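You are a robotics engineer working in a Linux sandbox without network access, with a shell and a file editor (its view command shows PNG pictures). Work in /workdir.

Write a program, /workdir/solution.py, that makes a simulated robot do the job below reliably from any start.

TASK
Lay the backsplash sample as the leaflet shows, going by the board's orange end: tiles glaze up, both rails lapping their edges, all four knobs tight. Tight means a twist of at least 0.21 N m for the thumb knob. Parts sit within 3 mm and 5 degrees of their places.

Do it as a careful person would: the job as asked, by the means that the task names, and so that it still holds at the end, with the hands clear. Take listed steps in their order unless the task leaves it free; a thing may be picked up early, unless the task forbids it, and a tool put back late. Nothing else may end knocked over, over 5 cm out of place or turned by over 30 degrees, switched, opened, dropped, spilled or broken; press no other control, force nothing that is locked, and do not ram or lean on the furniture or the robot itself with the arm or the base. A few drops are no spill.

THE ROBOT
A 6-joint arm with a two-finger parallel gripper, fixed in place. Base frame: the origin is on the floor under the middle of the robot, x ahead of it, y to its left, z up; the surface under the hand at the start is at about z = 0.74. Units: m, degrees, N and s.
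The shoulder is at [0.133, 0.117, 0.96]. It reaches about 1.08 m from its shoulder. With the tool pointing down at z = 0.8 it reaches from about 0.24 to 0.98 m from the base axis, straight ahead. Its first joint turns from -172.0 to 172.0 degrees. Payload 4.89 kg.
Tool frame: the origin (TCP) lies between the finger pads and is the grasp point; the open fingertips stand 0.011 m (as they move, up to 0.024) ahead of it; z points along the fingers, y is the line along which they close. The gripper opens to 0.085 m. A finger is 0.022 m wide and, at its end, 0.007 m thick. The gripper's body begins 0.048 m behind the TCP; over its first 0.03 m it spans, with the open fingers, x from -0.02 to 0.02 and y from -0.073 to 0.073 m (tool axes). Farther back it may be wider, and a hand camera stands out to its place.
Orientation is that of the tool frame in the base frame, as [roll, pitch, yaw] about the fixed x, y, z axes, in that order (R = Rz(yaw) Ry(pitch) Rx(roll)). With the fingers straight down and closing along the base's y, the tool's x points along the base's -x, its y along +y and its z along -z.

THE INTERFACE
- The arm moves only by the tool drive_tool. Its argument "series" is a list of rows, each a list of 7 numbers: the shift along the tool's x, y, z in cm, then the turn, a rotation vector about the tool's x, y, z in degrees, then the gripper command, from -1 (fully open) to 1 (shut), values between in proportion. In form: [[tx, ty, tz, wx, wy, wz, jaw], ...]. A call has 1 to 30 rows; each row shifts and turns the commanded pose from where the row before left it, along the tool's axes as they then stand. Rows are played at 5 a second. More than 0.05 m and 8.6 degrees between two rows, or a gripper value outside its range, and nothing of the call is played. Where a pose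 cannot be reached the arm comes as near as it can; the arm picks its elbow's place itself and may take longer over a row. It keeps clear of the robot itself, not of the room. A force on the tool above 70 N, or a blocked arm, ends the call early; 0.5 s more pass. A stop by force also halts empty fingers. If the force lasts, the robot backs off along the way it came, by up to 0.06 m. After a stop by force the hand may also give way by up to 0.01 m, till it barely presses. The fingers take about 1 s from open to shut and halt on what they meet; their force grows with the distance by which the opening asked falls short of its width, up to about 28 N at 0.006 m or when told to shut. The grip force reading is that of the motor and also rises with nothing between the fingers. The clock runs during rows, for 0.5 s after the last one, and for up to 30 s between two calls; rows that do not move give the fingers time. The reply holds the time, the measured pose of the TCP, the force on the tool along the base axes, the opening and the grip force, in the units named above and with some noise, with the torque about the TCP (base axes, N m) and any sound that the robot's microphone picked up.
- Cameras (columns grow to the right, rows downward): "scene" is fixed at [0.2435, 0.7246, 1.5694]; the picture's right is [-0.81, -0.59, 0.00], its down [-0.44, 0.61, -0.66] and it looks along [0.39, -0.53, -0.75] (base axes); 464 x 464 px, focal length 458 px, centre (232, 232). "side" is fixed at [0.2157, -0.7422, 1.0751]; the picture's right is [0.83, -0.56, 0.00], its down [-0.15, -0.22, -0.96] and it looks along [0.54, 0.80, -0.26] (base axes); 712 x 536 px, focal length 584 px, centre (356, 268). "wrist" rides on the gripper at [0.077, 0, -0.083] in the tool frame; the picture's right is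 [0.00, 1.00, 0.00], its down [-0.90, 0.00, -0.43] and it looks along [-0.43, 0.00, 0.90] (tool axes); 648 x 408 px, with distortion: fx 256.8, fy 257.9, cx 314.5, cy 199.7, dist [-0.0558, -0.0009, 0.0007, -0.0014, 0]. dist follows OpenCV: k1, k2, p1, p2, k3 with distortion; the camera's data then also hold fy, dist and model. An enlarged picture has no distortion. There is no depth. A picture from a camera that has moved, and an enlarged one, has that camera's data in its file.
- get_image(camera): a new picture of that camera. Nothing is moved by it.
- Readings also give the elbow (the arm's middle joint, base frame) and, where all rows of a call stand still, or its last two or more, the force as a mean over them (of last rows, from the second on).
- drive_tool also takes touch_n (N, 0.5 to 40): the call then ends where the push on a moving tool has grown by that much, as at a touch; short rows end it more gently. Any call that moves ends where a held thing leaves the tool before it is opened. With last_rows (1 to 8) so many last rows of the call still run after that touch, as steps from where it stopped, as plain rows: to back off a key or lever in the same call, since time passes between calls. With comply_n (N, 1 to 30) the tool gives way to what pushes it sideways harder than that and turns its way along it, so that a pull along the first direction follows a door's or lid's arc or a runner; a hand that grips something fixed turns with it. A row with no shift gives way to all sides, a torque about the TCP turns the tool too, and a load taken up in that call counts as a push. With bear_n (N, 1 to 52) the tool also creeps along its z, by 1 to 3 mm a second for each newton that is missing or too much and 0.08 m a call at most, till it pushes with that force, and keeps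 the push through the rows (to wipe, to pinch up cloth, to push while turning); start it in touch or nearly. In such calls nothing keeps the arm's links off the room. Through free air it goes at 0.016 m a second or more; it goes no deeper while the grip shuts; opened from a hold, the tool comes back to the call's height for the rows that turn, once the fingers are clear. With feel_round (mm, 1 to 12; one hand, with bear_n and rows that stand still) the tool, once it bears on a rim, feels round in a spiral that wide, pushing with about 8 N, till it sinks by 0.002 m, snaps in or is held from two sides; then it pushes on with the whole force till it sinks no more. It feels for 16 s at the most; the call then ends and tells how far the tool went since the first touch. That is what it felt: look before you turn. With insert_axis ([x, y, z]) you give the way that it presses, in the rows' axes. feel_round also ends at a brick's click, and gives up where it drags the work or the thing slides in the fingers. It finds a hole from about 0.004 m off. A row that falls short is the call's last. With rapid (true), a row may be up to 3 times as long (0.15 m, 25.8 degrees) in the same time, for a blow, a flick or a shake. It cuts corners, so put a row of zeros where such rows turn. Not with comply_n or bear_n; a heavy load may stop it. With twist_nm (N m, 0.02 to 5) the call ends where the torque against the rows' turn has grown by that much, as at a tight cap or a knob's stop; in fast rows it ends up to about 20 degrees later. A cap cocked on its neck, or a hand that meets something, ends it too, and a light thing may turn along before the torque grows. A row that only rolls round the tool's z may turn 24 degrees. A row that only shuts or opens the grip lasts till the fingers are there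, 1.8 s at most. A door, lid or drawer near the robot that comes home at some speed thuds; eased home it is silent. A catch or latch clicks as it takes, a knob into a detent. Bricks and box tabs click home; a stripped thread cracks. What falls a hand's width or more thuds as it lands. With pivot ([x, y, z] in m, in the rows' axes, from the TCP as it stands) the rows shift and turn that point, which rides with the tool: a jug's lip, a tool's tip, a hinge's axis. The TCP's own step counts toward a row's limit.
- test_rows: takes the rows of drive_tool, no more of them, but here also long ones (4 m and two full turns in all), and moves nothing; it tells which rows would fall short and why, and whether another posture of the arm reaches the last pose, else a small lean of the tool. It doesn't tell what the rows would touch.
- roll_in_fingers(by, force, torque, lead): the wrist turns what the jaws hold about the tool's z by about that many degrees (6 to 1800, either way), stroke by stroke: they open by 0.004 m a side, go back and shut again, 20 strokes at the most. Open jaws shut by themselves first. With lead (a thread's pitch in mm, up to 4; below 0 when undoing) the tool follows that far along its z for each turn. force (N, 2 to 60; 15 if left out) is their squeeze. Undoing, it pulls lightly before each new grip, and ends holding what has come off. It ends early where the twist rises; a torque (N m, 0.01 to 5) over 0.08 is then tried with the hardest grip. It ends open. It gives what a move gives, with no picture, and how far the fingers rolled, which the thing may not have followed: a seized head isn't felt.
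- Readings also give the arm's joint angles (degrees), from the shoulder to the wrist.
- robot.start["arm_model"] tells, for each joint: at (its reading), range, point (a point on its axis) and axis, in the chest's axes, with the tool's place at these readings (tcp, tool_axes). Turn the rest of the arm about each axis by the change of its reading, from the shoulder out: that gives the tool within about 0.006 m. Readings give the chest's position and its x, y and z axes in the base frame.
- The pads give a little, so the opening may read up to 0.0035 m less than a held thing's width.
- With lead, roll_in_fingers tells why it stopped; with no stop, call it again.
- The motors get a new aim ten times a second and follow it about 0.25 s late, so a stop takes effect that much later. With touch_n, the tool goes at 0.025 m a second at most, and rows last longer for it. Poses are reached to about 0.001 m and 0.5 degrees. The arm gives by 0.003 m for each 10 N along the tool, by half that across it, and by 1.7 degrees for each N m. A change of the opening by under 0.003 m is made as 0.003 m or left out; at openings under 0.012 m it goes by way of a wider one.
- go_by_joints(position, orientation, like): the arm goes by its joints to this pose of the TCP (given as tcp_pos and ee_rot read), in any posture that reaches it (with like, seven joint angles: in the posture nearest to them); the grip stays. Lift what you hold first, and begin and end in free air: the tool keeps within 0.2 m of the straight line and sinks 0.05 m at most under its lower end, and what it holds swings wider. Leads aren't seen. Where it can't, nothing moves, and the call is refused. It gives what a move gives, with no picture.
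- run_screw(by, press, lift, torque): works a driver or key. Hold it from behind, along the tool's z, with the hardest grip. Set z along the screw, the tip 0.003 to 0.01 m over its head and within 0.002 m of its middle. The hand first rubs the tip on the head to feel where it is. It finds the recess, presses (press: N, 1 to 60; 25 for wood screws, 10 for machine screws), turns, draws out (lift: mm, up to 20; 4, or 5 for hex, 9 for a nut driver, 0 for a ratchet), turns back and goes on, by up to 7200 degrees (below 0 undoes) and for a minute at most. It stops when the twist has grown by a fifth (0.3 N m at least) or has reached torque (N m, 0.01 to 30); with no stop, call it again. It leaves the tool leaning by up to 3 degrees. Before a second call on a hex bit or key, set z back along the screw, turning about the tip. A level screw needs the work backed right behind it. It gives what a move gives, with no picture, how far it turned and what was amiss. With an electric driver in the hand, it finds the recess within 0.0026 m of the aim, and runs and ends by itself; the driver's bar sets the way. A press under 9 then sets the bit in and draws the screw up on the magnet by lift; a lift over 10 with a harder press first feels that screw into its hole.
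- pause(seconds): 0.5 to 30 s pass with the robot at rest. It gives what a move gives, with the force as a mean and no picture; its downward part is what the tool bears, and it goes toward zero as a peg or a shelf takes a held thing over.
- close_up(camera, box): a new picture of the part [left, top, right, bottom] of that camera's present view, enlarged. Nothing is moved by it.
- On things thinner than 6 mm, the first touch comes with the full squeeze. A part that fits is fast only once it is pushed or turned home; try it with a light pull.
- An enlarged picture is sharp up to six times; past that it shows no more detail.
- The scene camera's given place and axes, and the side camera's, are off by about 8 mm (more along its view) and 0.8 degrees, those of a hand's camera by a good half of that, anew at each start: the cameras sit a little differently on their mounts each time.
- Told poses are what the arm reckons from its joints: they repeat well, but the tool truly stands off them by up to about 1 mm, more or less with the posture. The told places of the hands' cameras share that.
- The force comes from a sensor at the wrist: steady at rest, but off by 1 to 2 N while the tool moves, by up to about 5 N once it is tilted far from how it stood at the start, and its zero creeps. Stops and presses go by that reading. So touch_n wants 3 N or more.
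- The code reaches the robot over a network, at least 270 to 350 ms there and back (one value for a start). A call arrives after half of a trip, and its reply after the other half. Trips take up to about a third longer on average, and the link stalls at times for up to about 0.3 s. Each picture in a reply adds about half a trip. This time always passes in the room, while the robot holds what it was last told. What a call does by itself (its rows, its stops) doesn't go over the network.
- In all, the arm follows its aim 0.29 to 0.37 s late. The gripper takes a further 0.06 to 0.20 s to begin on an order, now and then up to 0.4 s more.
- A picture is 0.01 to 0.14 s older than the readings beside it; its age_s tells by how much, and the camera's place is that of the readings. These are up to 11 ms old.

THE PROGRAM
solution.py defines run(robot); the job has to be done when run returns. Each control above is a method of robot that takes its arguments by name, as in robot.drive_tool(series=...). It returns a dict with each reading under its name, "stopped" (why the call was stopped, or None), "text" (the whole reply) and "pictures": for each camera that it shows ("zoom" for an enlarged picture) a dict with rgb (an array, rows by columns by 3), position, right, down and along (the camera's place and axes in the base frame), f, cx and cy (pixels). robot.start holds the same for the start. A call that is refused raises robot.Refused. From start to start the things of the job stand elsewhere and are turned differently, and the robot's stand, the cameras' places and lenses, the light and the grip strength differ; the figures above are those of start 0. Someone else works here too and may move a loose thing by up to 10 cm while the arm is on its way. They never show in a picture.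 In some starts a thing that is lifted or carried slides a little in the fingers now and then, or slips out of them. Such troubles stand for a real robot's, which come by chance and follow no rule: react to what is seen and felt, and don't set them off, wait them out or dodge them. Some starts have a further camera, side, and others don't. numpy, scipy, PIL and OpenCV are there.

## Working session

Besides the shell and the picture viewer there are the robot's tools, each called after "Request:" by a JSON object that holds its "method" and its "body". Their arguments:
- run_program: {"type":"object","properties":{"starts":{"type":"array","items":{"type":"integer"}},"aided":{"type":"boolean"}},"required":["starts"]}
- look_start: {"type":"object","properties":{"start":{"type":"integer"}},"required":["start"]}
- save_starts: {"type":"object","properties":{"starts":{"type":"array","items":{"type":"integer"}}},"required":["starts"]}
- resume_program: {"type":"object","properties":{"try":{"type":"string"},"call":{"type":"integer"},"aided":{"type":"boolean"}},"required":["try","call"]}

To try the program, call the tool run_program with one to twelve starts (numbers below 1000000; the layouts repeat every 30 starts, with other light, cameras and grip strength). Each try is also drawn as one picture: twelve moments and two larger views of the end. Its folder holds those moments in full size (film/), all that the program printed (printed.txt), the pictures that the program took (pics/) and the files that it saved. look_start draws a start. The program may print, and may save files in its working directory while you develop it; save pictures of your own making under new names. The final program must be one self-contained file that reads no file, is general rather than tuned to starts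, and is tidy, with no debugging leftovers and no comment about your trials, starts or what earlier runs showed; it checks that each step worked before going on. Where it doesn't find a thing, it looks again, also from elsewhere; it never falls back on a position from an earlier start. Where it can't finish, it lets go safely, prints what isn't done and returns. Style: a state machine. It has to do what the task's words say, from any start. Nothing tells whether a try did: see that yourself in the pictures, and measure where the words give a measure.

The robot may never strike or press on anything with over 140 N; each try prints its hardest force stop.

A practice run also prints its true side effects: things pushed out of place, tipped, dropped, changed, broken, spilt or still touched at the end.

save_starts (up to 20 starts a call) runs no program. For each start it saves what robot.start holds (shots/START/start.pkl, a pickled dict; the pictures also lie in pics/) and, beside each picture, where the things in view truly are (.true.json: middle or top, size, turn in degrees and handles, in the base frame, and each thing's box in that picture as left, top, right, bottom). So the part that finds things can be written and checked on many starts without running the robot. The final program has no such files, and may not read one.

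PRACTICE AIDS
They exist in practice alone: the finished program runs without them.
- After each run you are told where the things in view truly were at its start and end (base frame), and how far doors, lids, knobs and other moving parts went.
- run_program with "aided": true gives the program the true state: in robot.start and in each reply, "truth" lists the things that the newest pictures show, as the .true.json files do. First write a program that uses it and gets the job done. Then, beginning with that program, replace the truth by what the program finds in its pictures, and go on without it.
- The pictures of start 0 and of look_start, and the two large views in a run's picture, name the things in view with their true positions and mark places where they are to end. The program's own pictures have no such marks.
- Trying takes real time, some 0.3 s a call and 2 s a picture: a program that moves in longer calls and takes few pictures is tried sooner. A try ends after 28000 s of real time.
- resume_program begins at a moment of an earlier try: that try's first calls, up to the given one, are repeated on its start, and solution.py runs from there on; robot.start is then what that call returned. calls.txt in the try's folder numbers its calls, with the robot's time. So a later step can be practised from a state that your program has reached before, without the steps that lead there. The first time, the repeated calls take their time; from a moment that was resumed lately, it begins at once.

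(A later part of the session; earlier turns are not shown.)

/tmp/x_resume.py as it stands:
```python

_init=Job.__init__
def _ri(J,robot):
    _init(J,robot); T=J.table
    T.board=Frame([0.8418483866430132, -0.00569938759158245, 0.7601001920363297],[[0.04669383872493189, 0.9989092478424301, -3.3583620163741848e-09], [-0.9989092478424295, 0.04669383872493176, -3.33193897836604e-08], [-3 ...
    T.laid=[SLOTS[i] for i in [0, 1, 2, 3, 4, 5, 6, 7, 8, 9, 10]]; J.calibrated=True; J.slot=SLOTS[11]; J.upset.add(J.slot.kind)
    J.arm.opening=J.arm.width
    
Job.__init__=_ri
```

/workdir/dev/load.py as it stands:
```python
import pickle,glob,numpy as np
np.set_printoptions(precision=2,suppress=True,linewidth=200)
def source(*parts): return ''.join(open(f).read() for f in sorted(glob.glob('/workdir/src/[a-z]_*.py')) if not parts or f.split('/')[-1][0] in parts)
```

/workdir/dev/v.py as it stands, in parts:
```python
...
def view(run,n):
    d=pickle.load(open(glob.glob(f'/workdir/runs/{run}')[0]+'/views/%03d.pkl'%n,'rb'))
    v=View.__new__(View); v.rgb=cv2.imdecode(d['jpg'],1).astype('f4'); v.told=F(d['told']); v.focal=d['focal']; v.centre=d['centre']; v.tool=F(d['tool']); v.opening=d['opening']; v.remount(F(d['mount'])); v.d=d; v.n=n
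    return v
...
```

```bash
cd /workdir && cat dev/v.py dev/mkresume.py; cat dev/build.py; ls dev; tail -120 runs/023_start154/log.txt | cut -c1-220
```

```text
import sys; sys.path.insert(0,'/workdir/dev')
from load import *
import re
exec(source())
def F(x): return None if x is None else Frame(*x)
def view(run,n):
    d=pickle.load(open(glob.glob(f'/workdir/runs/{run}')[0]+'/views/%03d.pkl'%n,'rb'))
    v=View.__new__(View); v.rgb=cv2.imdecode(d['jpg'],1).astype('f4'); v.told=F(d['told']); v.focal=d['focal']; v.centre=d['centre']; v.tool=F(d['tool']); v.opening=d['opening']; v.remount(F(d['mount'])); v.d=d; v.n=n
    return v
def table_of(v):
    d=v.d; T=Table(); T.z=d['z']; T.board=F(d['board']); T.leaflet=F(d['leaflet']); T.outline=d['outline']; T.laid=[SLOTS[i] for i in d['laid']]; T.loose=[Part(k,F(f)) for k,f in d['loose']]; return T
def logged(run):
    out=[]
    for l in open(glob.glob(f'/workdir/runs/{run}')[0]+'/log.txt'):
        m=re.search(r'fit (best )?(\w+) v (\[.*?\]) sup (\S+) .* at (\[.*?\]) (\S+)',l)
        if m: out.append((m[2],eval(m[3]),float(m[4]),level(*eval(m[5]),float(m[6])),bool(m[1])))
    return out
def draw(v,f,kind,sc=1.,covers=(),crop=None):
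    e=board_edges(f.inner(v.eye.p)) if kind=='board' else part_edges(kind,f.inner(v.eye.p))
    im=cv2.resize(v.rgb.astype('u1'),None,fx=sc,fy=sc,interpolation=cv2.INTER_CUBIC)
    P,A,O,_,W,_S=measure_edges(v,v.clear_mask(covers),f,e,.0012)
    if len(P):
      for p,o,w in zip(v.project(P),O,W): cv2.circle(im,tuple(np.round((p+.5)*sc-.5).astype(int)),1,(255,255,0) if w>.1 and abs(o)<.0006 else (255,0,0),-1)
    if crop:
        c=(v.project(f.p)*sc).astype(int); x0=int(np.clip(c[0]-crop[0]//2,0,im.shape[1]-crop[0])); y0=int(np.clip(c[1]-crop[1]//2,0,im.shape[0]-crop[1])); im=im[y0:y0+crop[1],x0:x0+crop[0]].copy()
    cv2.putText(im,f'{v.n} {kind}',(4,14),0,.5,(0,255,255),1)
    return im
def sheet(ims,cols,out='/tmp/m.png'):
    h=max(i.shape[0] for i in ims); w=max(i.shape[1] for i in ims); M=np.zeros((h*((len(ims)+cols-1)//cols),w*cols,3),'u1')
    for k,i in enumerate(ims): M[k//cols*h:k//cols*h+i.shape[0],k%cols*w:k%cols*w+i.shape[1]]=i
    cv2.imwrite(out,M[...,::-1])
if __name__=='__main__':
    # v.py cols scale cropw croph run:n[:kind] ...
    cols,sc,cw,ch=int(sys.argv[1]),float(sys.argv[2]),int(sys.argv[3]),int(sys.argv[4]); ims=[]
    for a in sys.argv[5:]:
        run,ns,*k=a.split(':')
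        for n in map(int,ns.split(',')):
            v=view(run,n); c=[x for x in logged(run) if n in x[1] and (not k or x[0]==k[0])]
            ims.append(draw(v,c[0][3],c[0][0],sc,crop=(cw,ch) if cw else None) if c else cv2.resize(v.rgb.astype('u1'),None,fx=sc,fy=sc))
    sheet(ims,cols)
# mkresume.py RUN VIEW [extra code]: writes /tmp/x_resume.py, which restores the job's memory from a saved view
import sys,pickle,glob,numpy as np
d=pickle.load(open(glob.glob(f'/workdir/runs/{sys.argv[1]}')[0]+'/views/%03d.pkl'%int(sys.argv[2]),'rb'))
fr=lambda f:f'Frame({f[0].tolist()},{f[1].tolist()})'
open('/tmp/x_resume.py','w').write(f'''
_init=Job.__init__
def _ri(J,robot):
    _init(J,robot); T=J.table
    T.board={fr(d['board'])}; T.leaflet={fr(d['leaflet'])}; T.z={float(d['z'])}; J.arm.mount={fr(d['mount'])}
    T.laid=[SLOTS[i] for i in {d['laid']}]; J.calibrated=True; J.slot=SLOTS[{d['slot']}]; J.upset.add(J.slot.kind)
    J.arm.opening=J.arm.width
    {sys.argv[3] if len(sys.argv)>3 else ''}
Job.__init__=_ri
''')
import sys,re,glob
sys.path.insert(0,'/workdir/dev')
src=''.join(open(f).read() for f in sorted(glob.glob('/workdir/src/[a-z]_*.py')))
if len(sys.argv)>1:
    job=src[src.index('class Job'):]
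    states=sorted(set(re.findall(r'(?:return|else|state =) self\.(\w+)\b(?![.(\[])',job))&set(re.findall(r'def (\w+)\(self\)',job)))
    stop=sys.argv[2] if len(sys.argv)>2 else 'None'
    src+=f'\nSTATES={states}\nSAVE_VIEWS=True\nSTOP_AT={stop}\n'+open('/workdir/dev/hook.py').read()
    if len(sys.argv)>3: src+=open(sys.argv[3]).read()
    print(states)
compile(src,'solution.py','exec'); open('/workdir/solution.py','w').write(src); print(len(src.splitlines()),'lines')
build.py
ed.py
geo.py
hook.py
load.py
mini.py
mkresume.py
mont.py
p1_arm.py
plot.py
sim.py
t1.py
t10.py
t11.py
t12.py
t13.py
t14.py
t15.py
t16.py
t17.py
t18.py
t19.py
t2.py
t20.py
t21.py
t3.py
t4.py
t5.py
t6.py
t7.py
t8.py
t9.py
truth.py
v.py
x_drop.py
x_flip.py
 4353.5 recover 1 blue call 1627
 4364.4 survey 1 blue call 1628
 4394.8 find_board 1 blue call 1644
 4394.8 measure_board 1 blue call 1644
 4405.5     fit board v [466, 467] sup 0.72 d [-5.72, 4.83, 0.0] [0.0, 0.0, 0.17] at [0.815, 0.0527, 0.7604] -93.8
 4405.5     fit board v [466, 467] sup 1.00 d [0.16, 0.11, 0.0] [0.0, 0.0, -0.02] at [0.8151, 0.0526, 0.7604] -93.8
 4405.5 map_parts 1 blue call 1648
 4405.5     loose [('blue', [0.82, 0.144, 0.776], 0)] leaflet [1.036, -0.028, 0.74] 5 z 0.7404
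 4405.5 choose 1 blue call 1648
 4405.5 make_plan 1 blue call 1648
 4405.5 inspect 1 blue call 1648
 4420.8     search blue v [468, 469, 470] sup 0.81 from [0.82, 0.144, 0.776] 0 to [0.8215, 0.1453, 0.7737] -3.5 up [-0.02, 0.03, 1.0] low 19.0
 4420.8 choose 1 blue call 1654
 4420.8 make_plan 1 blue call 1654
 4420.8     plan blue [0.822, 0.145, 0.774] inf None None []
 4420.8 approach 1 blue call 1654
 4420.8 shove 1 blue call 1654
 4420.8 TROUBLE shove no way shows to get at the blue part w 0.0848
 4420.8     cpu 4.4
 4420.8 recover 1 blue call 1654
 4432.1 survey 1 blue call 1655
 4462.1 find_board 1 blue call 1671
 4462.1 measure_board 1 blue call 1671
 4472.6     fit board v [479, 480] sup 0.93 d [-0.26, -11.08, 0.0] [-0.0, 0.0, 0.03] at [0.8148, 0.0525, 0.7604] -94.0
 4472.6     fit board v [479, 480] sup 0.99 d [-0.01, 0.09, 0.0] [-0.0, 0.0, 0.05] at [0.8149, 0.0525, 0.7604] -93.9
 4472.6 map_parts 1 blue call 1675
 4472.6     loose [('blue', [0.82, 0.144, 0.776], 0)] leaflet [1.036, -0.028, 0.74] 5 z 0.7404
 4472.6     cpu 3.0
 4472.6 choose 1 blue call 1675
 4472.6 make_plan 1 blue call 1675
 4472.6 inspect 1 blue call 1675
 4488.1     search blue v [481, 482, 483] sup 0.81 from [0.82, 0.144, 0.776] 0 to [0.8215, 0.1453, 0.7737] -3.5 up [-0.01, 0.03, 1.0] low 19.3
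 4488.1 choose 1 blue call 1681
 4488.1 make_plan 1 blue call 1681
 4488.1     plan blue [0.821, 0.145, 0.774] inf None None []
 4488.1 approach 1 blue call 1681
 4488.1 shove 1 blue call 1681
 4488.1 TROUBLE shove no way shows to get at the blue part w 0.0848
 4488.1     cpu 4.5
 4488.1 recover 1 blue call 1681
 4499.5 survey 1 blue call 1682
 4530.4 find_board 1 blue call 1698
 4530.4 measure_board 1 blue call 1698
 4541.6     fit board v [492, 493] sup 1.00 d [0.03, 1.01, 0.0] [0.0, 0.0, 0.07] at [0.8159, 0.0524, 0.7604] -93.9
 4541.6     fit board v [492, 493] sup 1.00 d [-0.0, 0.05, 0.0] [0.0, 0.0, 0.0] at [0.8159, 0.0524, 0.7604] -93.9
 4541.6 map_parts 1 blue call 1702
 4541.6     loose [('blue', [0.82, 0.144, 0.776], 85)] leaflet [1.036, -0.028, 0.74] 5 z 0.7404
 4541.6 choose 1 blue call 1702
 4541.6 make_plan 1 blue call 1702
 4541.6 inspect 1 blue call 1702
 4557.1     search blue v [494, 495, 496] sup 0.79 from [0.82, 0.144, 0.776] 85 to [0.8216, 0.1454, 0.7736] 86.4 up [0.02, 0.02, 1.0] low 19.4
 4557.1 choose 1 blue call 1708
 4557.1 make_plan 1 blue call 1708
 4557.1     plan blue [0.822, 0.145, 0.774] inf None None []
 4557.1 approach 1 blue call 1708
 4557.1 shove 1 blue call 1708
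 4557.1 TROUBLE shove no way shows to get at the blue part w 0.0848
 4557.1     cpu 4.4
 4557.1 recover 1 blue call 1708
 4568.2 survey 1 blue call 1709
 4598.8 find_board 1 blue call 1725
 4598.8 measure_board 1 blue call 1725
 4610.0     fit board v [505, 506] sup 0.85 d [-4.7, -10.31, 0.0] [0.0, 0.0, 0.14] at [0.815, 0.0529, 0.7604] -93.9
 4610.0     fit board v [505, 506] sup 0.96 d [0.04, 0.08, 0.0] [0.0, 0.0, 0.02] at [0.8151, 0.0529, 0.7604] -93.8
 4610.0 map_parts 1 blue call 1729
 4610.0     loose [('blue', [0.82, 0.144, 0.776], 0)] leaflet [1.036, -0.028, 0.74] 5 z 0.7404
 4610.0 choose 1 blue call 1729
 4610.0 make_plan 1 blue call 1729
 4610.0 inspect 1 blue call 1729
 4625.4     search blue v [507, 508, 509] sup 0.81 from [0.82, 0.144, 0.776] 0 to [0.8216, 0.1455, 0.7736] -3.7 up [-0.01, 0.01, 1.0] low 19.9
 4625.4 choose 1 blue call 1735
 4625.4 make_plan 1 blue call 1735
 4625.4     plan blue [0.822, 0.146, 0.774] inf None None []
 4625.4 approach 1 blue call 1735
 4625.4 shove 1 blue call 1735
 4625.4 TROUBLE shove no way shows to get at the blue part w 0.0848
 4625.4     cpu 4.3
 4625.4 recover 1 blue call 1735
 4636.2 survey 1 blue call 1736
 4666.4 find_board 1 blue call 1752
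 4666.4 measure_board 1 blue call 1752
 4676.8     fit board v [518, 519] sup 0.90 d [-0.35, -11.28, 0.0] [-0.0, 0.0, 0.05] at [0.8148, 0.0526, 0.7604] -93.9
 4676.8     fit board v [518, 519] sup 0.94 d [-0.01, 0.06, 0.0] [0.0, 0.0, 0.07] at [0.8148, 0.0526, 0.7604] -93.9
 4676.8 map_parts 1 blue call 1756
 4676.8     loose [('blue', [0.82, 0.144, 0.776], 0)] leaflet [1.036, -0.028, 0.74] 5 z 0.7404
 4676.8     cpu 3.1
 4676.8 choose 1 blue call 1756
 4676.8 make_plan 1 blue call 1756
 4676.8 inspect 1 blue call 1756
 4692.5     search blue v [520, 521, 522] sup 0.81 from [0.82, 0.144, 0.776] 0 to [0.8216, 0.1453, 0.7736] -3.6 up [-0.02, 0.03, 1.0] low 18.8
 4692.5     cpu 3.4
 4692.5 choose 1 blue call 1762
 4692.5 make_plan 1 blue call 1762
 4692.5     plan blue [0.822, 0.145, 0.774] inf None None []
 4692.5 approach 1 blue call 1762
 4692.5 shove 1 blue call 1762
 4692.5 TROUBLE shove no way shows to get at the blue part w 0.0848
 4692.5     cpu 4.6
 4692.5 recover 1 blue call 1762
 4705.1 survey 1 blue call 1763
 4735.9 find_board 1 blue call 1779
 4735.9 measure_board 1 blue call 1779
 4747.7     fit board v [531, 532] sup 1.00 d [0.06, 0.96, 0.0] [0.0, 0.0, 0.03] at [0.8158, 0.0525, 0.7604] -93.8
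 4747.7     fit board v [531, 532] sup 1.00 d [0.0, 0.05, 0.0] [0.0, 0.0, 0.0] at [0.8158, 0.0525, 0.7604] -93.8
 4747.7 map_parts 1 blue call 1783
 4747.7     loose [('blue', [0.82, 0.144, 0.776], 85)] leaflet [1.036, -0.028, 0.74] 5 z 0.7404
 4747.7 choose 1 blue call 1783
 4747.7 make_plan 1 blue call 1783
 4747.7 inspect 1 blue call 1783
 4763.2     search blue v [533, 534, 535] sup 0.82 from [0.82, 0.144, 0.776] 85 to [0.8218, 0.1454, 0.7736] 86.4 up [0.03, 0.02, 1.0] low 18.9
 4763.2     cpu 3.5
 4763.2 choose 1 blue call 1789
 4763.2 make_plan 1 blue call 1789
 4763.2     plan blue [0.822, 0.145, 0.774] inf None None []
 4763.2 approach 1 blue call 1789
 4763.2 shove 1 blue call 1789
 4763.2 TROUBLE shove no way shows to get at the blue part w 0.0848
 4763.2     cpu 5.1
 4763.2 give_up 1 blue call 1789
 4777.8 END laid 16 tight 4 board [0.8158, 0.0525, 0.7604]
```

```bash
cd /workdir && cat dev/hook.py dev/x_drop.py dev/ed.py; grep -n "TROUBLE\|review\|fit board" runs/023_start154/log.txt | cut -c1-200 | sed -n 30,110p
```

```text
# ======================= DEV HOOK =======================
import pickle, time as _time, traceback, os
_LOG=open('log.txt','w'); _J=[None]; _N=[0]; _KEEP=[]
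def _log(*a):
    t=_J[0].arm.reading['time_s'] if _J[0] else 0
    print('%7.1f'%t,*a,file=_LOG,flush=True)
def _r(v,n=1): return np.round(np.asarray(v,float),n).tolist()
def _wrap(owner,name,after):
    f=getattr(owner,name) if not isinstance(owner,dict) else owner[name]
    def g(*a,**k):
        r=f(*a,**k); after(r,*a,**k); return r
    g.__name__=name
    if isinstance(owner,dict): owner[name]=g
    else: setattr(owner,name,g)
_depth=[0]
def _fit(r,views,kind,guess,spread,reach,covers=()):
    if _depth[0]: return
    d=guess.inverse()@r.frame
    _log('    fit',kind,'v',[v.n for v in views],'sup %.2f'%r.support,'d',_r(d.p*1000,2),_r(rotation_vector(d.R),2),'at',_r(r.frame.p,4),'%.1f'%r.frame.angle)
_wrap(globals(),'fit_part',_fit)
_bf=best_fit
def best_fit(views,part,covers):
    _depth[0]+=1; r=_bf(views,part,covers); _depth[0]-=1; _fit(r,views,'best '+part.kind,part.frame,None,0); return r
_sp=search_pose
def search_pose(views,part,T):
    _depth[0]+=1; r=_sp(views,part,T); z=T.z; _depth[0]-=1; p=Part(part.kind,r.frame)
    _log('    search',part.kind,'v',[v.n for v in views],'sup %.2f'%r.support,'from',_r(part.top.p,3),round(part.top.angle),'to',_r(p.top.p,4),'%.1f'%p.top.angle,'up',_r(p.frame.R[2],2),'low %.1f'%(1000*(p.body[:,2].min()-z))); return r
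def _fe(r,views,model,guess,spread,reach,covers=()):
    if model is board_edges: _fit(r,views,'board',guess,spread,reach)
    elif 'held_edges' in model.__code__.co_names: _fit(r,views,_J[0].hand.load.kind,guess,spread,reach)
_wrap(globals(),'fit_edges',_fe)
_wrap(globals(),'fit_mount',lambda r,*a:_log('    mount sup %.2f'%r[0].support,_r(r[0].frame.p,4),'%.2f'%r[0].frame.angle,_r(r[1].p*1000),_r(rotation_vector(r[1].R),2)))
def _look(v,arm,box):
    v.n=_N[0]; _N[0]+=1
    if SAVE_VIEWS:
        os.makedirs('views',exist_ok=True)
        J=_J[0]; T=J.table; fr=lambda f: None if f is None else (f.p,f.R)
        pickle.dump(dict(jpg=cv2.imencode('.png',v.rgb.astype('u1'))[1],told=fr(v.told),focal=v.focal,centre=v.centre,tool=fr(v.tool),opening=v.opening,mount=fr(arm.mount),
            board=fr(T.board),leaflet=fr(T.leaflet),z=T.z,outline=T.outline,laid=[SLOTS.index(s) for s in T.laid],loose=[(p.kind,fr(p.frame)) for p in T.loose],slot=SLOTS.index(J.slot),
            load=None if J.hand.load is None else (J.hand.load.kind,fr(J.hand.load.frame)),state=_S[0]),open('views/%03d.pkl'%v.n,'wb'))
_wrap(Arm,'look',_look)
_wrap(Arm,'feel_down',lambda r,arm,pose,*a:_log('    feel',None if r is None else round(r*1000,2),'xy',_r((arm.tool.p-pose.p)[:2]*1000),'F',arm.reading['contact_force'],'T',arm.reading['wrist_torque']))
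def _st(r,arm,pose,points,tol):
    e=arm.tool.outer(points)-pose.outer(points); _log('    settle',_r(e.mean(0)*1000,2),'max %.2f'%(np.linalg.norm(e[:,:2],axis=1).max()*1000))
_wrap(Arm,'settle',_st)
_wrap(Arm,'roll',lambda r,*a,**k:_log('    roll',r.get('fingers rolled'),r['tcp_pos'],r['ee_rot'],r['stopped']))
_wrap(Hand,'pick',lambda r,h,p,g:_log('    picked',p.kind,_r(g.tool.p*1000),'up',_r(g.attitude[:,2]),'w',h.arm.width,_r(h.load.frame.p*1000)))
_wrap(Hand,'fingertip_pose',lambda r,h,p,s,sh:_log('    tip pose',_r(r.p,3),'yaw %.0f'%r.yaw,'lean',_r(r.lean,0),'shift',_r(sh*1000)) if np.any(sh) and r is not None else None)
_wrap(Table,'best_plan',lambda r,*a:_log('    plan',r.part.kind,_r(r.part.frame.p,3),'%.3f'%r.cost,r.grasp and _r(r.grasp.tool.p*1000),None if r.shift is None else _r(r.shift*1000,0),[b.kind for b in r.blockers]))
def _mp(r,J): _log('    loose',[(p.kind+('' if p.upright else '!'),_r(p.top.p,3),round(p.top.angle)) for p in J.table.loose],'leaflet',_r(J.table.leaflet.p,3),round(J.table.leaflet.angle),'z',round(J.table.z,4))
_wrap(Job,'map_parts',_mp)
_S=['']
def _state(name):
    f=getattr(Job,name)
    def g(self):
        _S[0]=name; _log(name,SLOTS.index(self.slot),self.slot.kind,'call',_C[0]); t=_time.process_time()
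        try:
            r=f(self)
            if STOP_AT and STOP_AT(self): print('dev stop'); return None
            return r
        except Trouble as e:
            _log('TROUBLE',name,e,'w',self.arm.width); raise
        finally:
            t=_time.process_time()-t
            if t>3: _log('    cpu %.1f'%t)
    g.__name__=name; setattr(Job,name,g)
for _n in [n for n,f in vars(Job).items() if callable(f) and n in STATES]: _state(_n)
_C=[0]
class _Robot:
    def __init__(s,r): s._r=r; s.start=r.start; s.Refused=r.Refused
    def __getattr__(s,n):
        f=getattr(s._r,n)
        def g(**k):
            _C[0]+=1; r=f(**k)
            if r.get('stopped') and 'as was asked' not in r['stopped']: _log('    STOP',r['stopped'],r.get('contact_force'),r.get('tcp_pos'))
            for key in r:
                if 'out of reach' in key: _log('    SHORT',r[key],r.get('tcp_pos'),r.get('ee_rot'))
            if r.get('sound') or 'thud' in r['text'] or 'crack' in r['text']: _log('    SOUND',[l for l in r['text'].split('\n') if 'sound' in l or 'thud' in l or 'crack' in l])
            return r
        return g
def run(robot):
    _J[0]=J=Job(_Robot(robot))
    try: J.run()
    except Exception:
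        _log(traceback.format_exc()); print(traceback.format_exc()[-600:])
    _log('END laid',len(J.table.laid),'tight',len(J.tight),'board',_r(J.table.board.p,4) if J.table.board is not None else None)

_rng=np.random.default_rng(); _dropped=set(); _follow=Arm.follow
DROP_P=dict(liner=1,blue=.7,green=.35,white=.35,rail=1,knob=1)
def _f(arm,poses,touch=None,pressing=False):
    J=_J[0]
    if _S[0]=='align' and J.hand.load is not None and touch is None and len(poses)>6 and J.slot not in _dropped:
        _dropped.add(J.slot)
        if _rng.random()<DROP_P[J.slot.kind]:
            k=int(_rng.integers(3,len(poses))); ps=poses[:k+3]
            steps=[a.inverse()@b for a,b in zip([arm.aim,*ps],ps)]+[STILL]*4
            op=float(np.clip(1-2*(arm.width+.012)/WIDE_OPEN,-1,1))
            rows=[[*(100*s.p).tolist(),*rotation_vector(s.R).tolist(),1. if i<k else op] for i,s in enumerate(steps)]
            for i in range(0,len(rows),30): arm.reading=arm.robot.drive_tool(series=rows[i:i+30])
            arm.take_stock(); arm.opening=arm.width
            raise Trouble('DEVDROP %s at %s'%(J.slot.kind,_r(poses[k].p,3)))
    return _follow(arm,poses,touch,pressing)
Arm.follow=_f
def ed(name,*pairs):
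    import glob
    p=glob.glob(f'/workdir/src/{name}_*.py')[0]; s=open(p).read()
    for a,b in zip(pairs[::2],pairs[1::2]):
        if isinstance(a,tuple):
            i=s.index(a[0]); j=s.index(a[1],i); s=s[:i]+b+s[j:]
        else:
            assert s.count(a)==1,(s.count(a),a); s=s.replace(a,b)
    open(p,'w').write(s)
537: 1566.1     fit board v [177, 178] sup 1.00 d [0.06, 0.1, 0.0] [0.0, 0.0, -0.04] at [0.8172, 0.052, 0.7604] -93.8
566: 1611.0     fit board v [184] sup 1.00 d [-0.0, 0.2, -0.0] [0.0, 0.0, 0.01] at [0.8174, 0.0519, 0.7604] -93.8
576: 1665.2 review 11 rail call 739
577: 1676.0     fit board v [188, 189] sup 1.00 d [-0.33, -0.39, 0.0] [0.0, 0.0, 0.03] at [0.817, 0.0523, 0.7604] -93.7
610: 1743.0 TROUBLE align DEVDROP rail at [0.668, 0.166, 0.827] w 0.0467
615: 1788.0     fit board v [204, 205] sup 1.00 d [-3.69, 4.43, 0.0] [0.0, 0.0, 0.28] at [0.8171, 0.0524, 0.7604] -93.7
616: 1788.0     fit board v [204, 205] sup 1.00 d [0.28, 0.01, 0.0] [0.0, 0.0, -0.02] at [0.8171, 0.0521, 0.7604] -93.7
621: 1788.0 review 12 rail call 791
622: 1797.9     fit board v [206, 207] sup 1.00 d [-0.06, -0.02, 0.0] [0.0, 0.0, 0.02] at [0.8171, 0.0522, 0.7604] -93.7
656: 1866.3     fit board v [214] sup 0.00 d [0.0, 0.0, 0.0] [0.0, 0.0, 0.0] at [0.8171, 0.0522, 0.7604] -93.7
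681: 1950.8 TROUBLE align DEVDROP knob at [0.716, 0.154, 0.827] w 0.0405
686: 1995.3     fit board v [228, 229] sup 0.99 d [-0.29, -10.97, 0.0] [-0.0, -0.0, 0.04] at [0.8155, 0.0524, 0.7604] -94.0
687: 1995.3     fit board v [228, 229] sup 0.96 d [-0.03, 0.07, 0.0] [0.0, 0.0, 0.12] at [0.8156, 0.0525, 0.7604] -93.8
728: 2123.2     fit board v [238] sup 0.49 d [-0.07, 0.0, 0.0] [-0.0, 0.0, -0.03] at [0.8156, 0.0525, 0.7604] -93.9
783: 2405.6 TROUBLE align DEVDROP knob at [0.687, -0.013, 0.832] w 0.0399
788: 2450.9     fit board v [258, 259] sup 1.00 d [0.05, 1.05, 0.0] [0.0, 0.0, 0.07] at [0.8166, 0.0523, 0.7604] -93.8
789: 2450.9     fit board v [258, 259] sup 1.00 d [-0.0, 0.05, 0.0] [0.0, 0.0, 0.01] at [0.8167, 0.0523, 0.7604] -93.8
808: 2492.7     fit board v [265] sup 0.56 d [0.17, 0.01, 0.0] [-0.0, -0.0, 0.06] at [0.8167, 0.0522, 0.7604] -93.7
847: 2751.0 TROUBLE align DEVDROP knob at [0.679, 0.009, 0.814] w 0.0399
852: 2796.4     fit board v [282, 283] sup 0.92 d [-4.84, -11.75, 0.0] [-0.0, 0.0, 0.15] at [0.8155, 0.0529, 0.7604] -93.8
853: 2796.4     fit board v [282, 283] sup 0.99 d [0.11, 0.11, 0.0] [0.0, 0.0, -0.02] at [0.8156, 0.0528, 0.7604] -93.9
873: 2838.4     fit board v [289] sup 0.94 d [-0.16, 0.0, 0.0] [0.0, 0.0, 0.05] at [0.8156, 0.0529, 0.7604] -93.8
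914: 3112.7 TROUBLE align DEVDROP knob at [0.829, -0.002, 0.833] w 0.0405
919: 3157.1     fit board v [306, 307] sup 0.94 d [-0.72, -11.96, 0.0] [-0.0, 0.0, -0.85] at [0.8151, 0.0527, 0.7604] -93.8
920: 3157.1     fit board v [306, 307] sup 0.97 d [-0.03, 0.09, 0.0] [-0.0, 0.0, 0.05] at [0.8152, 0.0528, 0.7604] -93.8
969: 3317.3     fit board v [316] sup 1.00 d [0.08, 0.0, 0.0] [-0.0, -0.0, 0.01] at [0.8151, 0.0527, 0.7604] -93.8
994: 3541.8 review 16 knob call 1290
995: 3551.9     fit board v [321, 322] sup 0.99 d [0.26, 0.1, 0.0] [-0.0, 0.0, -0.07] at [0.8152, 0.0524, 0.7604] -93.9
1017: 3555.3 TROUBLE check the green part doesn't show in its seat w 0.0852
1022: 3600.1     fit board v [332, 333] sup 0.88 d [-0.11, 0.61, 0.0] [0.0, 0.0, 0.02] at [0.8159, 0.0525, 0.7604] -93.8
1023: 3600.1     fit board v [332, 333] sup 0.71 d [-0.0, 0.15, 0.0] [-0.0, 0.0, 0.0] at [0.816, 0.0525, 0.7604] -93.8
1031: 3606.5 TROUBLE check the green part doesn't show in its seat w 0.0852
1036: 3650.1     fit board v [343, 344] sup 0.69 d [-5.65, 0.0, 0.0] [0.0, 0.0, 0.25] at [0.81, 0.0532, 0.7604] -93.8
1037: 3650.1     fit board v [343, 344] sup 0.73 d [0.25, 0.0, 0.0] [0.0, 0.0, -0.05] at [0.81, 0.0529, 0.7604] -93.8
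1049: 3672.8 TROUBLE check the green part doesn't show in its seat w 0.0848
1054: 3715.7     fit board v [357, 358] sup 0.73 d [-2.8, -11.89, 0.0] [0.0, 0.0, -0.6] at [0.8135, 0.0527, 0.7604] -93.6
1055: 3715.7     fit board v [357, 358] sup 0.65 d [0.18, -0.0, 0.0] [0.0, 0.0, -0.15] at [0.8134, 0.0526, 0.7604] -93.7
1064: 3735.7 review 4 green call 1376
1065: 3746.5     fit board v [360, 361] sup 0.94 d [-0.14, -0.0, 0.0] [0.0, 0.0, -0.07] at [0.8135, 0.0527, 0.7604] -93.8
1107: 3879.8 TROUBLE check the blue part doesn't go into its seat w 0.0
1112: 3928.2     fit board v [375, 376] sup 0.91 d [-1.75, 3.8, 0.0] [-0.0, 0.0, 0.1] at [0.8131, 0.0525, 0.7604] -93.9
1113: 3928.2     fit board v [375, 376] sup 0.90 d [-0.02, 0.0, 0.0] [-0.0, 0.0, 0.03] at [0.8131, 0.0525, 0.7604] -93.9
1125: 3944.0 TROUBLE shove no way shows to get at the blue part w 0.0848
1131: 3996.8     fit board v [388, 389] sup 0.75 d [-5.61, 4.96, 0.0] [0.0, 0.0, 0.17] at [0.8151, 0.0527, 0.7604] -93.8
1132: 3996.8     fit board v [388, 389] sup 1.00 d [0.06, 0.13, 0.0] [0.0, 0.0, -0.03] at [0.8153, 0.0526, 0.7604] -93.9
1144: 4012.4 TROUBLE shove no way shows to get at the blue part w 0.0848
1150: 4064.2     fit board v [401, 402] sup 0.93 d [-0.3, -10.53, 0.0] [-0.0, 0.0, 0.04] at [0.8148, 0.0525, 0.7604] -94.0
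1151: 4064.2     fit board v [401, 402] sup 0.97 d [-0.01, 0.09, 0.0] [0.0, 0.0, 0.07] at [0.8149, 0.0525, 0.7604] -93.9
1164: 4080.1 TROUBLE shove no way shows to get at the blue part w 0.0848
1170: 4134.0     fit board v [414, 415] sup 1.00 d [0.07, 0.8, 0.0] [0.0, 0.0, -0.02] at [0.8157, 0.0524, 0.7604] -93.9
1171: 4134.0     fit board v [414, 415] sup 1.00 d [0.0, 0.04, 0.0] [0.0, 0.0, 0.0] at [0.8157, 0.0524, 0.7604] -93.9
1183: 4149.6 TROUBLE shove no way shows to get at the blue part w 0.0848
1189: 4202.4     fit board v [427, 428] sup 0.85 d [-4.47, -10.55, 0.0] [-0.0, 0.0, 0.15] at [0.815, 0.0527, 0.7604] -93.9
1190: 4202.4     fit board v [427, 428] sup 1.00 d [0.23, 0.12, 0.0] [0.0, 0.0, -0.04] at [0.8151, 0.0525, 0.7604] -93.9
1202: 4217.9 TROUBLE shove no way shows to get at the blue part w 0.0848
1208: 4269.8     fit board v [440, 441] sup 0.89 d [-2.13, -10.92, 0.0] [-0.0, 0.0, 0.06] at [0.8148, 0.0525, 0.7604] -93.9
1209: 4269.8     fit board v [440, 441] sup 1.00 d [-0.02, 0.12, 0.0] [-0.0, 0.0, 0.01] at [0.8149, 0.0525, 0.7604] -93.9
1221: 4285.2 TROUBLE shove no way shows to get at the blue part w 0.0848
1227: 4338.2     fit board v [453, 454] sup 0.94 d [-1.92, 0.07, 0.0] [0.0, 0.0, 0.14] at [0.8098, 0.053, 0.7604] -93.9
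1228: 4338.2     fit board v [453, 454] sup 0.95 d [-0.01, 0.0, 0.0] [0.0, 0.0, 0.0] at [0.8098, 0.053, 0.7604] -93.9
1240: 4353.5 TROUBLE shove no way shows to get at the blue part w 0.0848
1246: 4405.5     fit board v [466, 467] sup 0.72 d [-5.72, 4.83, 0.0] [0.0, 0.0, 0.17] at [0.815, 0.0527, 0.7604] -93.8
1247: 4405.5     fit board v [466, 467] sup 1.00 d [0.16, 0.11, 0.0] [0.0, 0.0, -0.02] at [0.8151, 0.0526, 0.7604] -93.8
1259: 4420.8 TROUBLE shove no way shows to get at the blue part w 0.0848
1265: 4472.6     fit board v [479, 480] sup 0.93 d [-0.26, -11.08, 0.0] [-0.0, 0.0, 0.03] at [0.8148, 0.0525, 0.7604] -94.0
1266: 4472.6     fit board v [479, 480] sup 0.99 d [-0.01, 0.09, 0.0] [-0.0, 0.0, 0.05] at [0.8149, 0.0525, 0.7604] -93.9
1279: 4488.1 TROUBLE shove no way shows to get at the blue part w 0.0848
1285: 4541.6     fit board v [492, 493] sup 1.00 d [0.03, 1.01, 0.0] [0.0, 0.0, 0.07] at [0.8159, 0.0524, 0.7604] -93.9
1286: 4541.6     fit board v [492, 493] sup 1.00 d [-0.0, 0.05, 0.0] [0.0, 0.0, 0.0] at [0.8159, 0.0524, 0.7604] -93.9
1298: 4557.1 TROUBLE shove no way shows to get at the blue part w 0.0848
1304: 4610.0     fit board v [505, 506] sup 0.85 d [-4.7, -10.31, 0.0] [0.0, 0.0, 0.14] at [0.815, 0.0529, 0.7604] -93.9
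1305: 4610.0     fit board v [505, 506] sup 0.96 d [0.04, 0.08, 0.0] [0.0, 0.0, 0.02] at [0.8151, 0.0529, 0.7604] -93.8
1317: 4625.4 TROUBLE shove no way shows to get at the blue part w 0.0848
1323: 4676.8     fit board v [518, 519] sup 0.90 d [-0.35, -11.28, 0.0] [-0.0, 0.0, 0.05] at [0.8148, 0.0526, 0.7604] -93.9
1324: 4676.8     fit board v [518, 519] sup 0.94 d [-0.01, 0.06, 0.0] [0.0, 0.0, 0.07] at [0.8148, 0.0526, 0.7604] -93.9
1338: 4692.5 TROUBLE shove no way shows to get at the blue part w 0.0848
1344: 4747.7     fit board v [531, 532] sup 1.00 d [0.06, 0.96, 0.0] [0.0, 0.0, 0.03] at [0.8158, 0.0525, 0.7604] -93.8
1345: 4747.7     fit board v [531, 532] sup 1.00 d [0.0, 0.05, 0.0] [0.0, 0.0, 0.0] at [0.8158, 0.0525, 0.7604] -93.8
1358: 4763.2 TROUBLE shove no way shows to get at the blue part w 0.0848
```

```bash
cd /workdir && sed -n 994,1018p runs/023_start154/log.txt | cut -c1-200; python dev/v.py 2 1 0 0 "023_start154:321,322,343,344"; python - <<'E'
import sys; sys.path.insert(0,'dev')
from v import *
v=view('023_start154',321); print(v.rgb.shape)
E
```

```text
 3541.8 review 16 knob call 1290
 3551.9     fit board v [321, 322] sup 0.99 d [0.26, 0.1, 0.0] [-0.0, 0.0, -0.07] at [0.8152, 0.0524, 0.7604] -93.9
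 3551.9     fit blue v [321, 322] sup 1.00 d [-0.32, 1.84, 0.0] [-0.0, 0.0, -0.37] at [0.8234, 0.1454, 0.7734] -94.2
 3551.9     fit blue v [321, 322] sup 1.00 d [0.83, 1.82, 0.0] [-0.0, 0.0, -0.01] at [0.8107, -0.0413, 0.7734] -93.9
 3551.9     fit green v [321, 322] sup 1.00 d [-0.32, 1.72, 0.0] [-0.0, 0.0, 0.66] at [0.88, 0.1691, 0.7734] -93.2
 3551.9     fit green v [321, 322] sup 0.00 d [0.0, 0.0, 0.0] [0.0, 0.0, 0.0] at [0.7648, 0.1215, 0.7734] -93.9
 3551.9     fit green v [321, 322] sup 1.00 d [1.3, 0.86, 0.0] [0.0, -0.0, 0.75] at [0.8415, 0.0134, 0.7734] -3.1
 3551.9     fit green v [321, 322] sup 1.00 d [-0.0, 0.07, 0.0] [-0.0, 0.0, 0.05] at [0.7778, -0.0933, 0.7734] -3.8
 3551.9     fit white v [321, 322] sup 1.00 d [0.66, 1.43, -0.0] [0.0, -0.0, -0.07] at [0.846, 0.0899, 0.7734] -3.9
 3551.9     fit white v [321, 322] sup 1.00 d [-0.0, 1.35, 0.0] [0.0, -0.0, 0.26] at [0.7979, 0.2033, 0.7734] -3.6
 3551.9     fit white v [321, 322] sup 1.00 d [-0.79, 1.95, 0.0] [-0.0, 0.0, -0.06] at [0.864, -0.0709, 0.7734] -93.9
 3551.9     fit white v [321, 322] sup 1.00 d [-0.11, 0.0, -0.0] [0.0, 0.0, -0.52] at [0.756, -0.0091, 0.7734] -94.4
 3551.9     fit rail v [321, 322] sup 1.00 d [-0.51, -1.52, -0.0] [-0.0, 0.0, -0.08] at [0.9085, 0.0456, 0.7774] 86.1
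 3551.9     fit liner v [321, 322] sup 0.00 d [0.0, 0.0, 0.0] [0.0, 0.0, 0.0] at [0.8152, 0.0524, 0.7734] -3.9
 3551.9     fit rail v [321, 322] sup 1.00 d [0.71, 0.89, -0.0] [0.0, -0.0, -0.21] at [0.7243, 0.0578, 0.7774] -94.1
 3551.9     fit knob v [321, 322] sup 1.00 d [-0.41, 0.76, 0.0] [0.0, 0.0, -0.0] at [0.7275, 0.189, 0.7944] -93.9
 3551.9     fit knob v [321, 322] sup 1.00 d [-0.08, 0.86, -0.0] [0.0, 0.0, -0.0] at [0.7101, -0.0707, 0.7944] -93.9
 3551.9     fit knob v [321, 322] sup 1.00 d [-0.48, 0.84, -0.0] [-0.0, -0.0, 0.0] at [0.9221, 0.176, 0.7944] -93.9
 3551.9     fit knob v [321, 322] sup 1.00 d [-0.25, 0.77, -0.0] [-0.0, 0.0, -0.0] at [0.9046, -0.0837, 0.7944] -93.9
 3551.9 choose 16 knob call 1295
 3551.9 check 4 green call 1295
 3555.3     fit green v [323] sup 0.00 d [0.0, 0.0, 0.0] [0.0, 0.0, 0.0] at [0.7648, 0.1215, 0.7734] -93.9
 3555.3     fit best green v [323] sup 0.00 d [0.0, 0.0, 0.0] [0.0, 0.0, 0.0] at [0.7648, 0.1215, 0.7734] -93.9
 3555.3 TROUBLE check the green part doesn't show in its seat w 0.0852
 3555.3 recover 4 green call 1297
(411, 648, 3)
```

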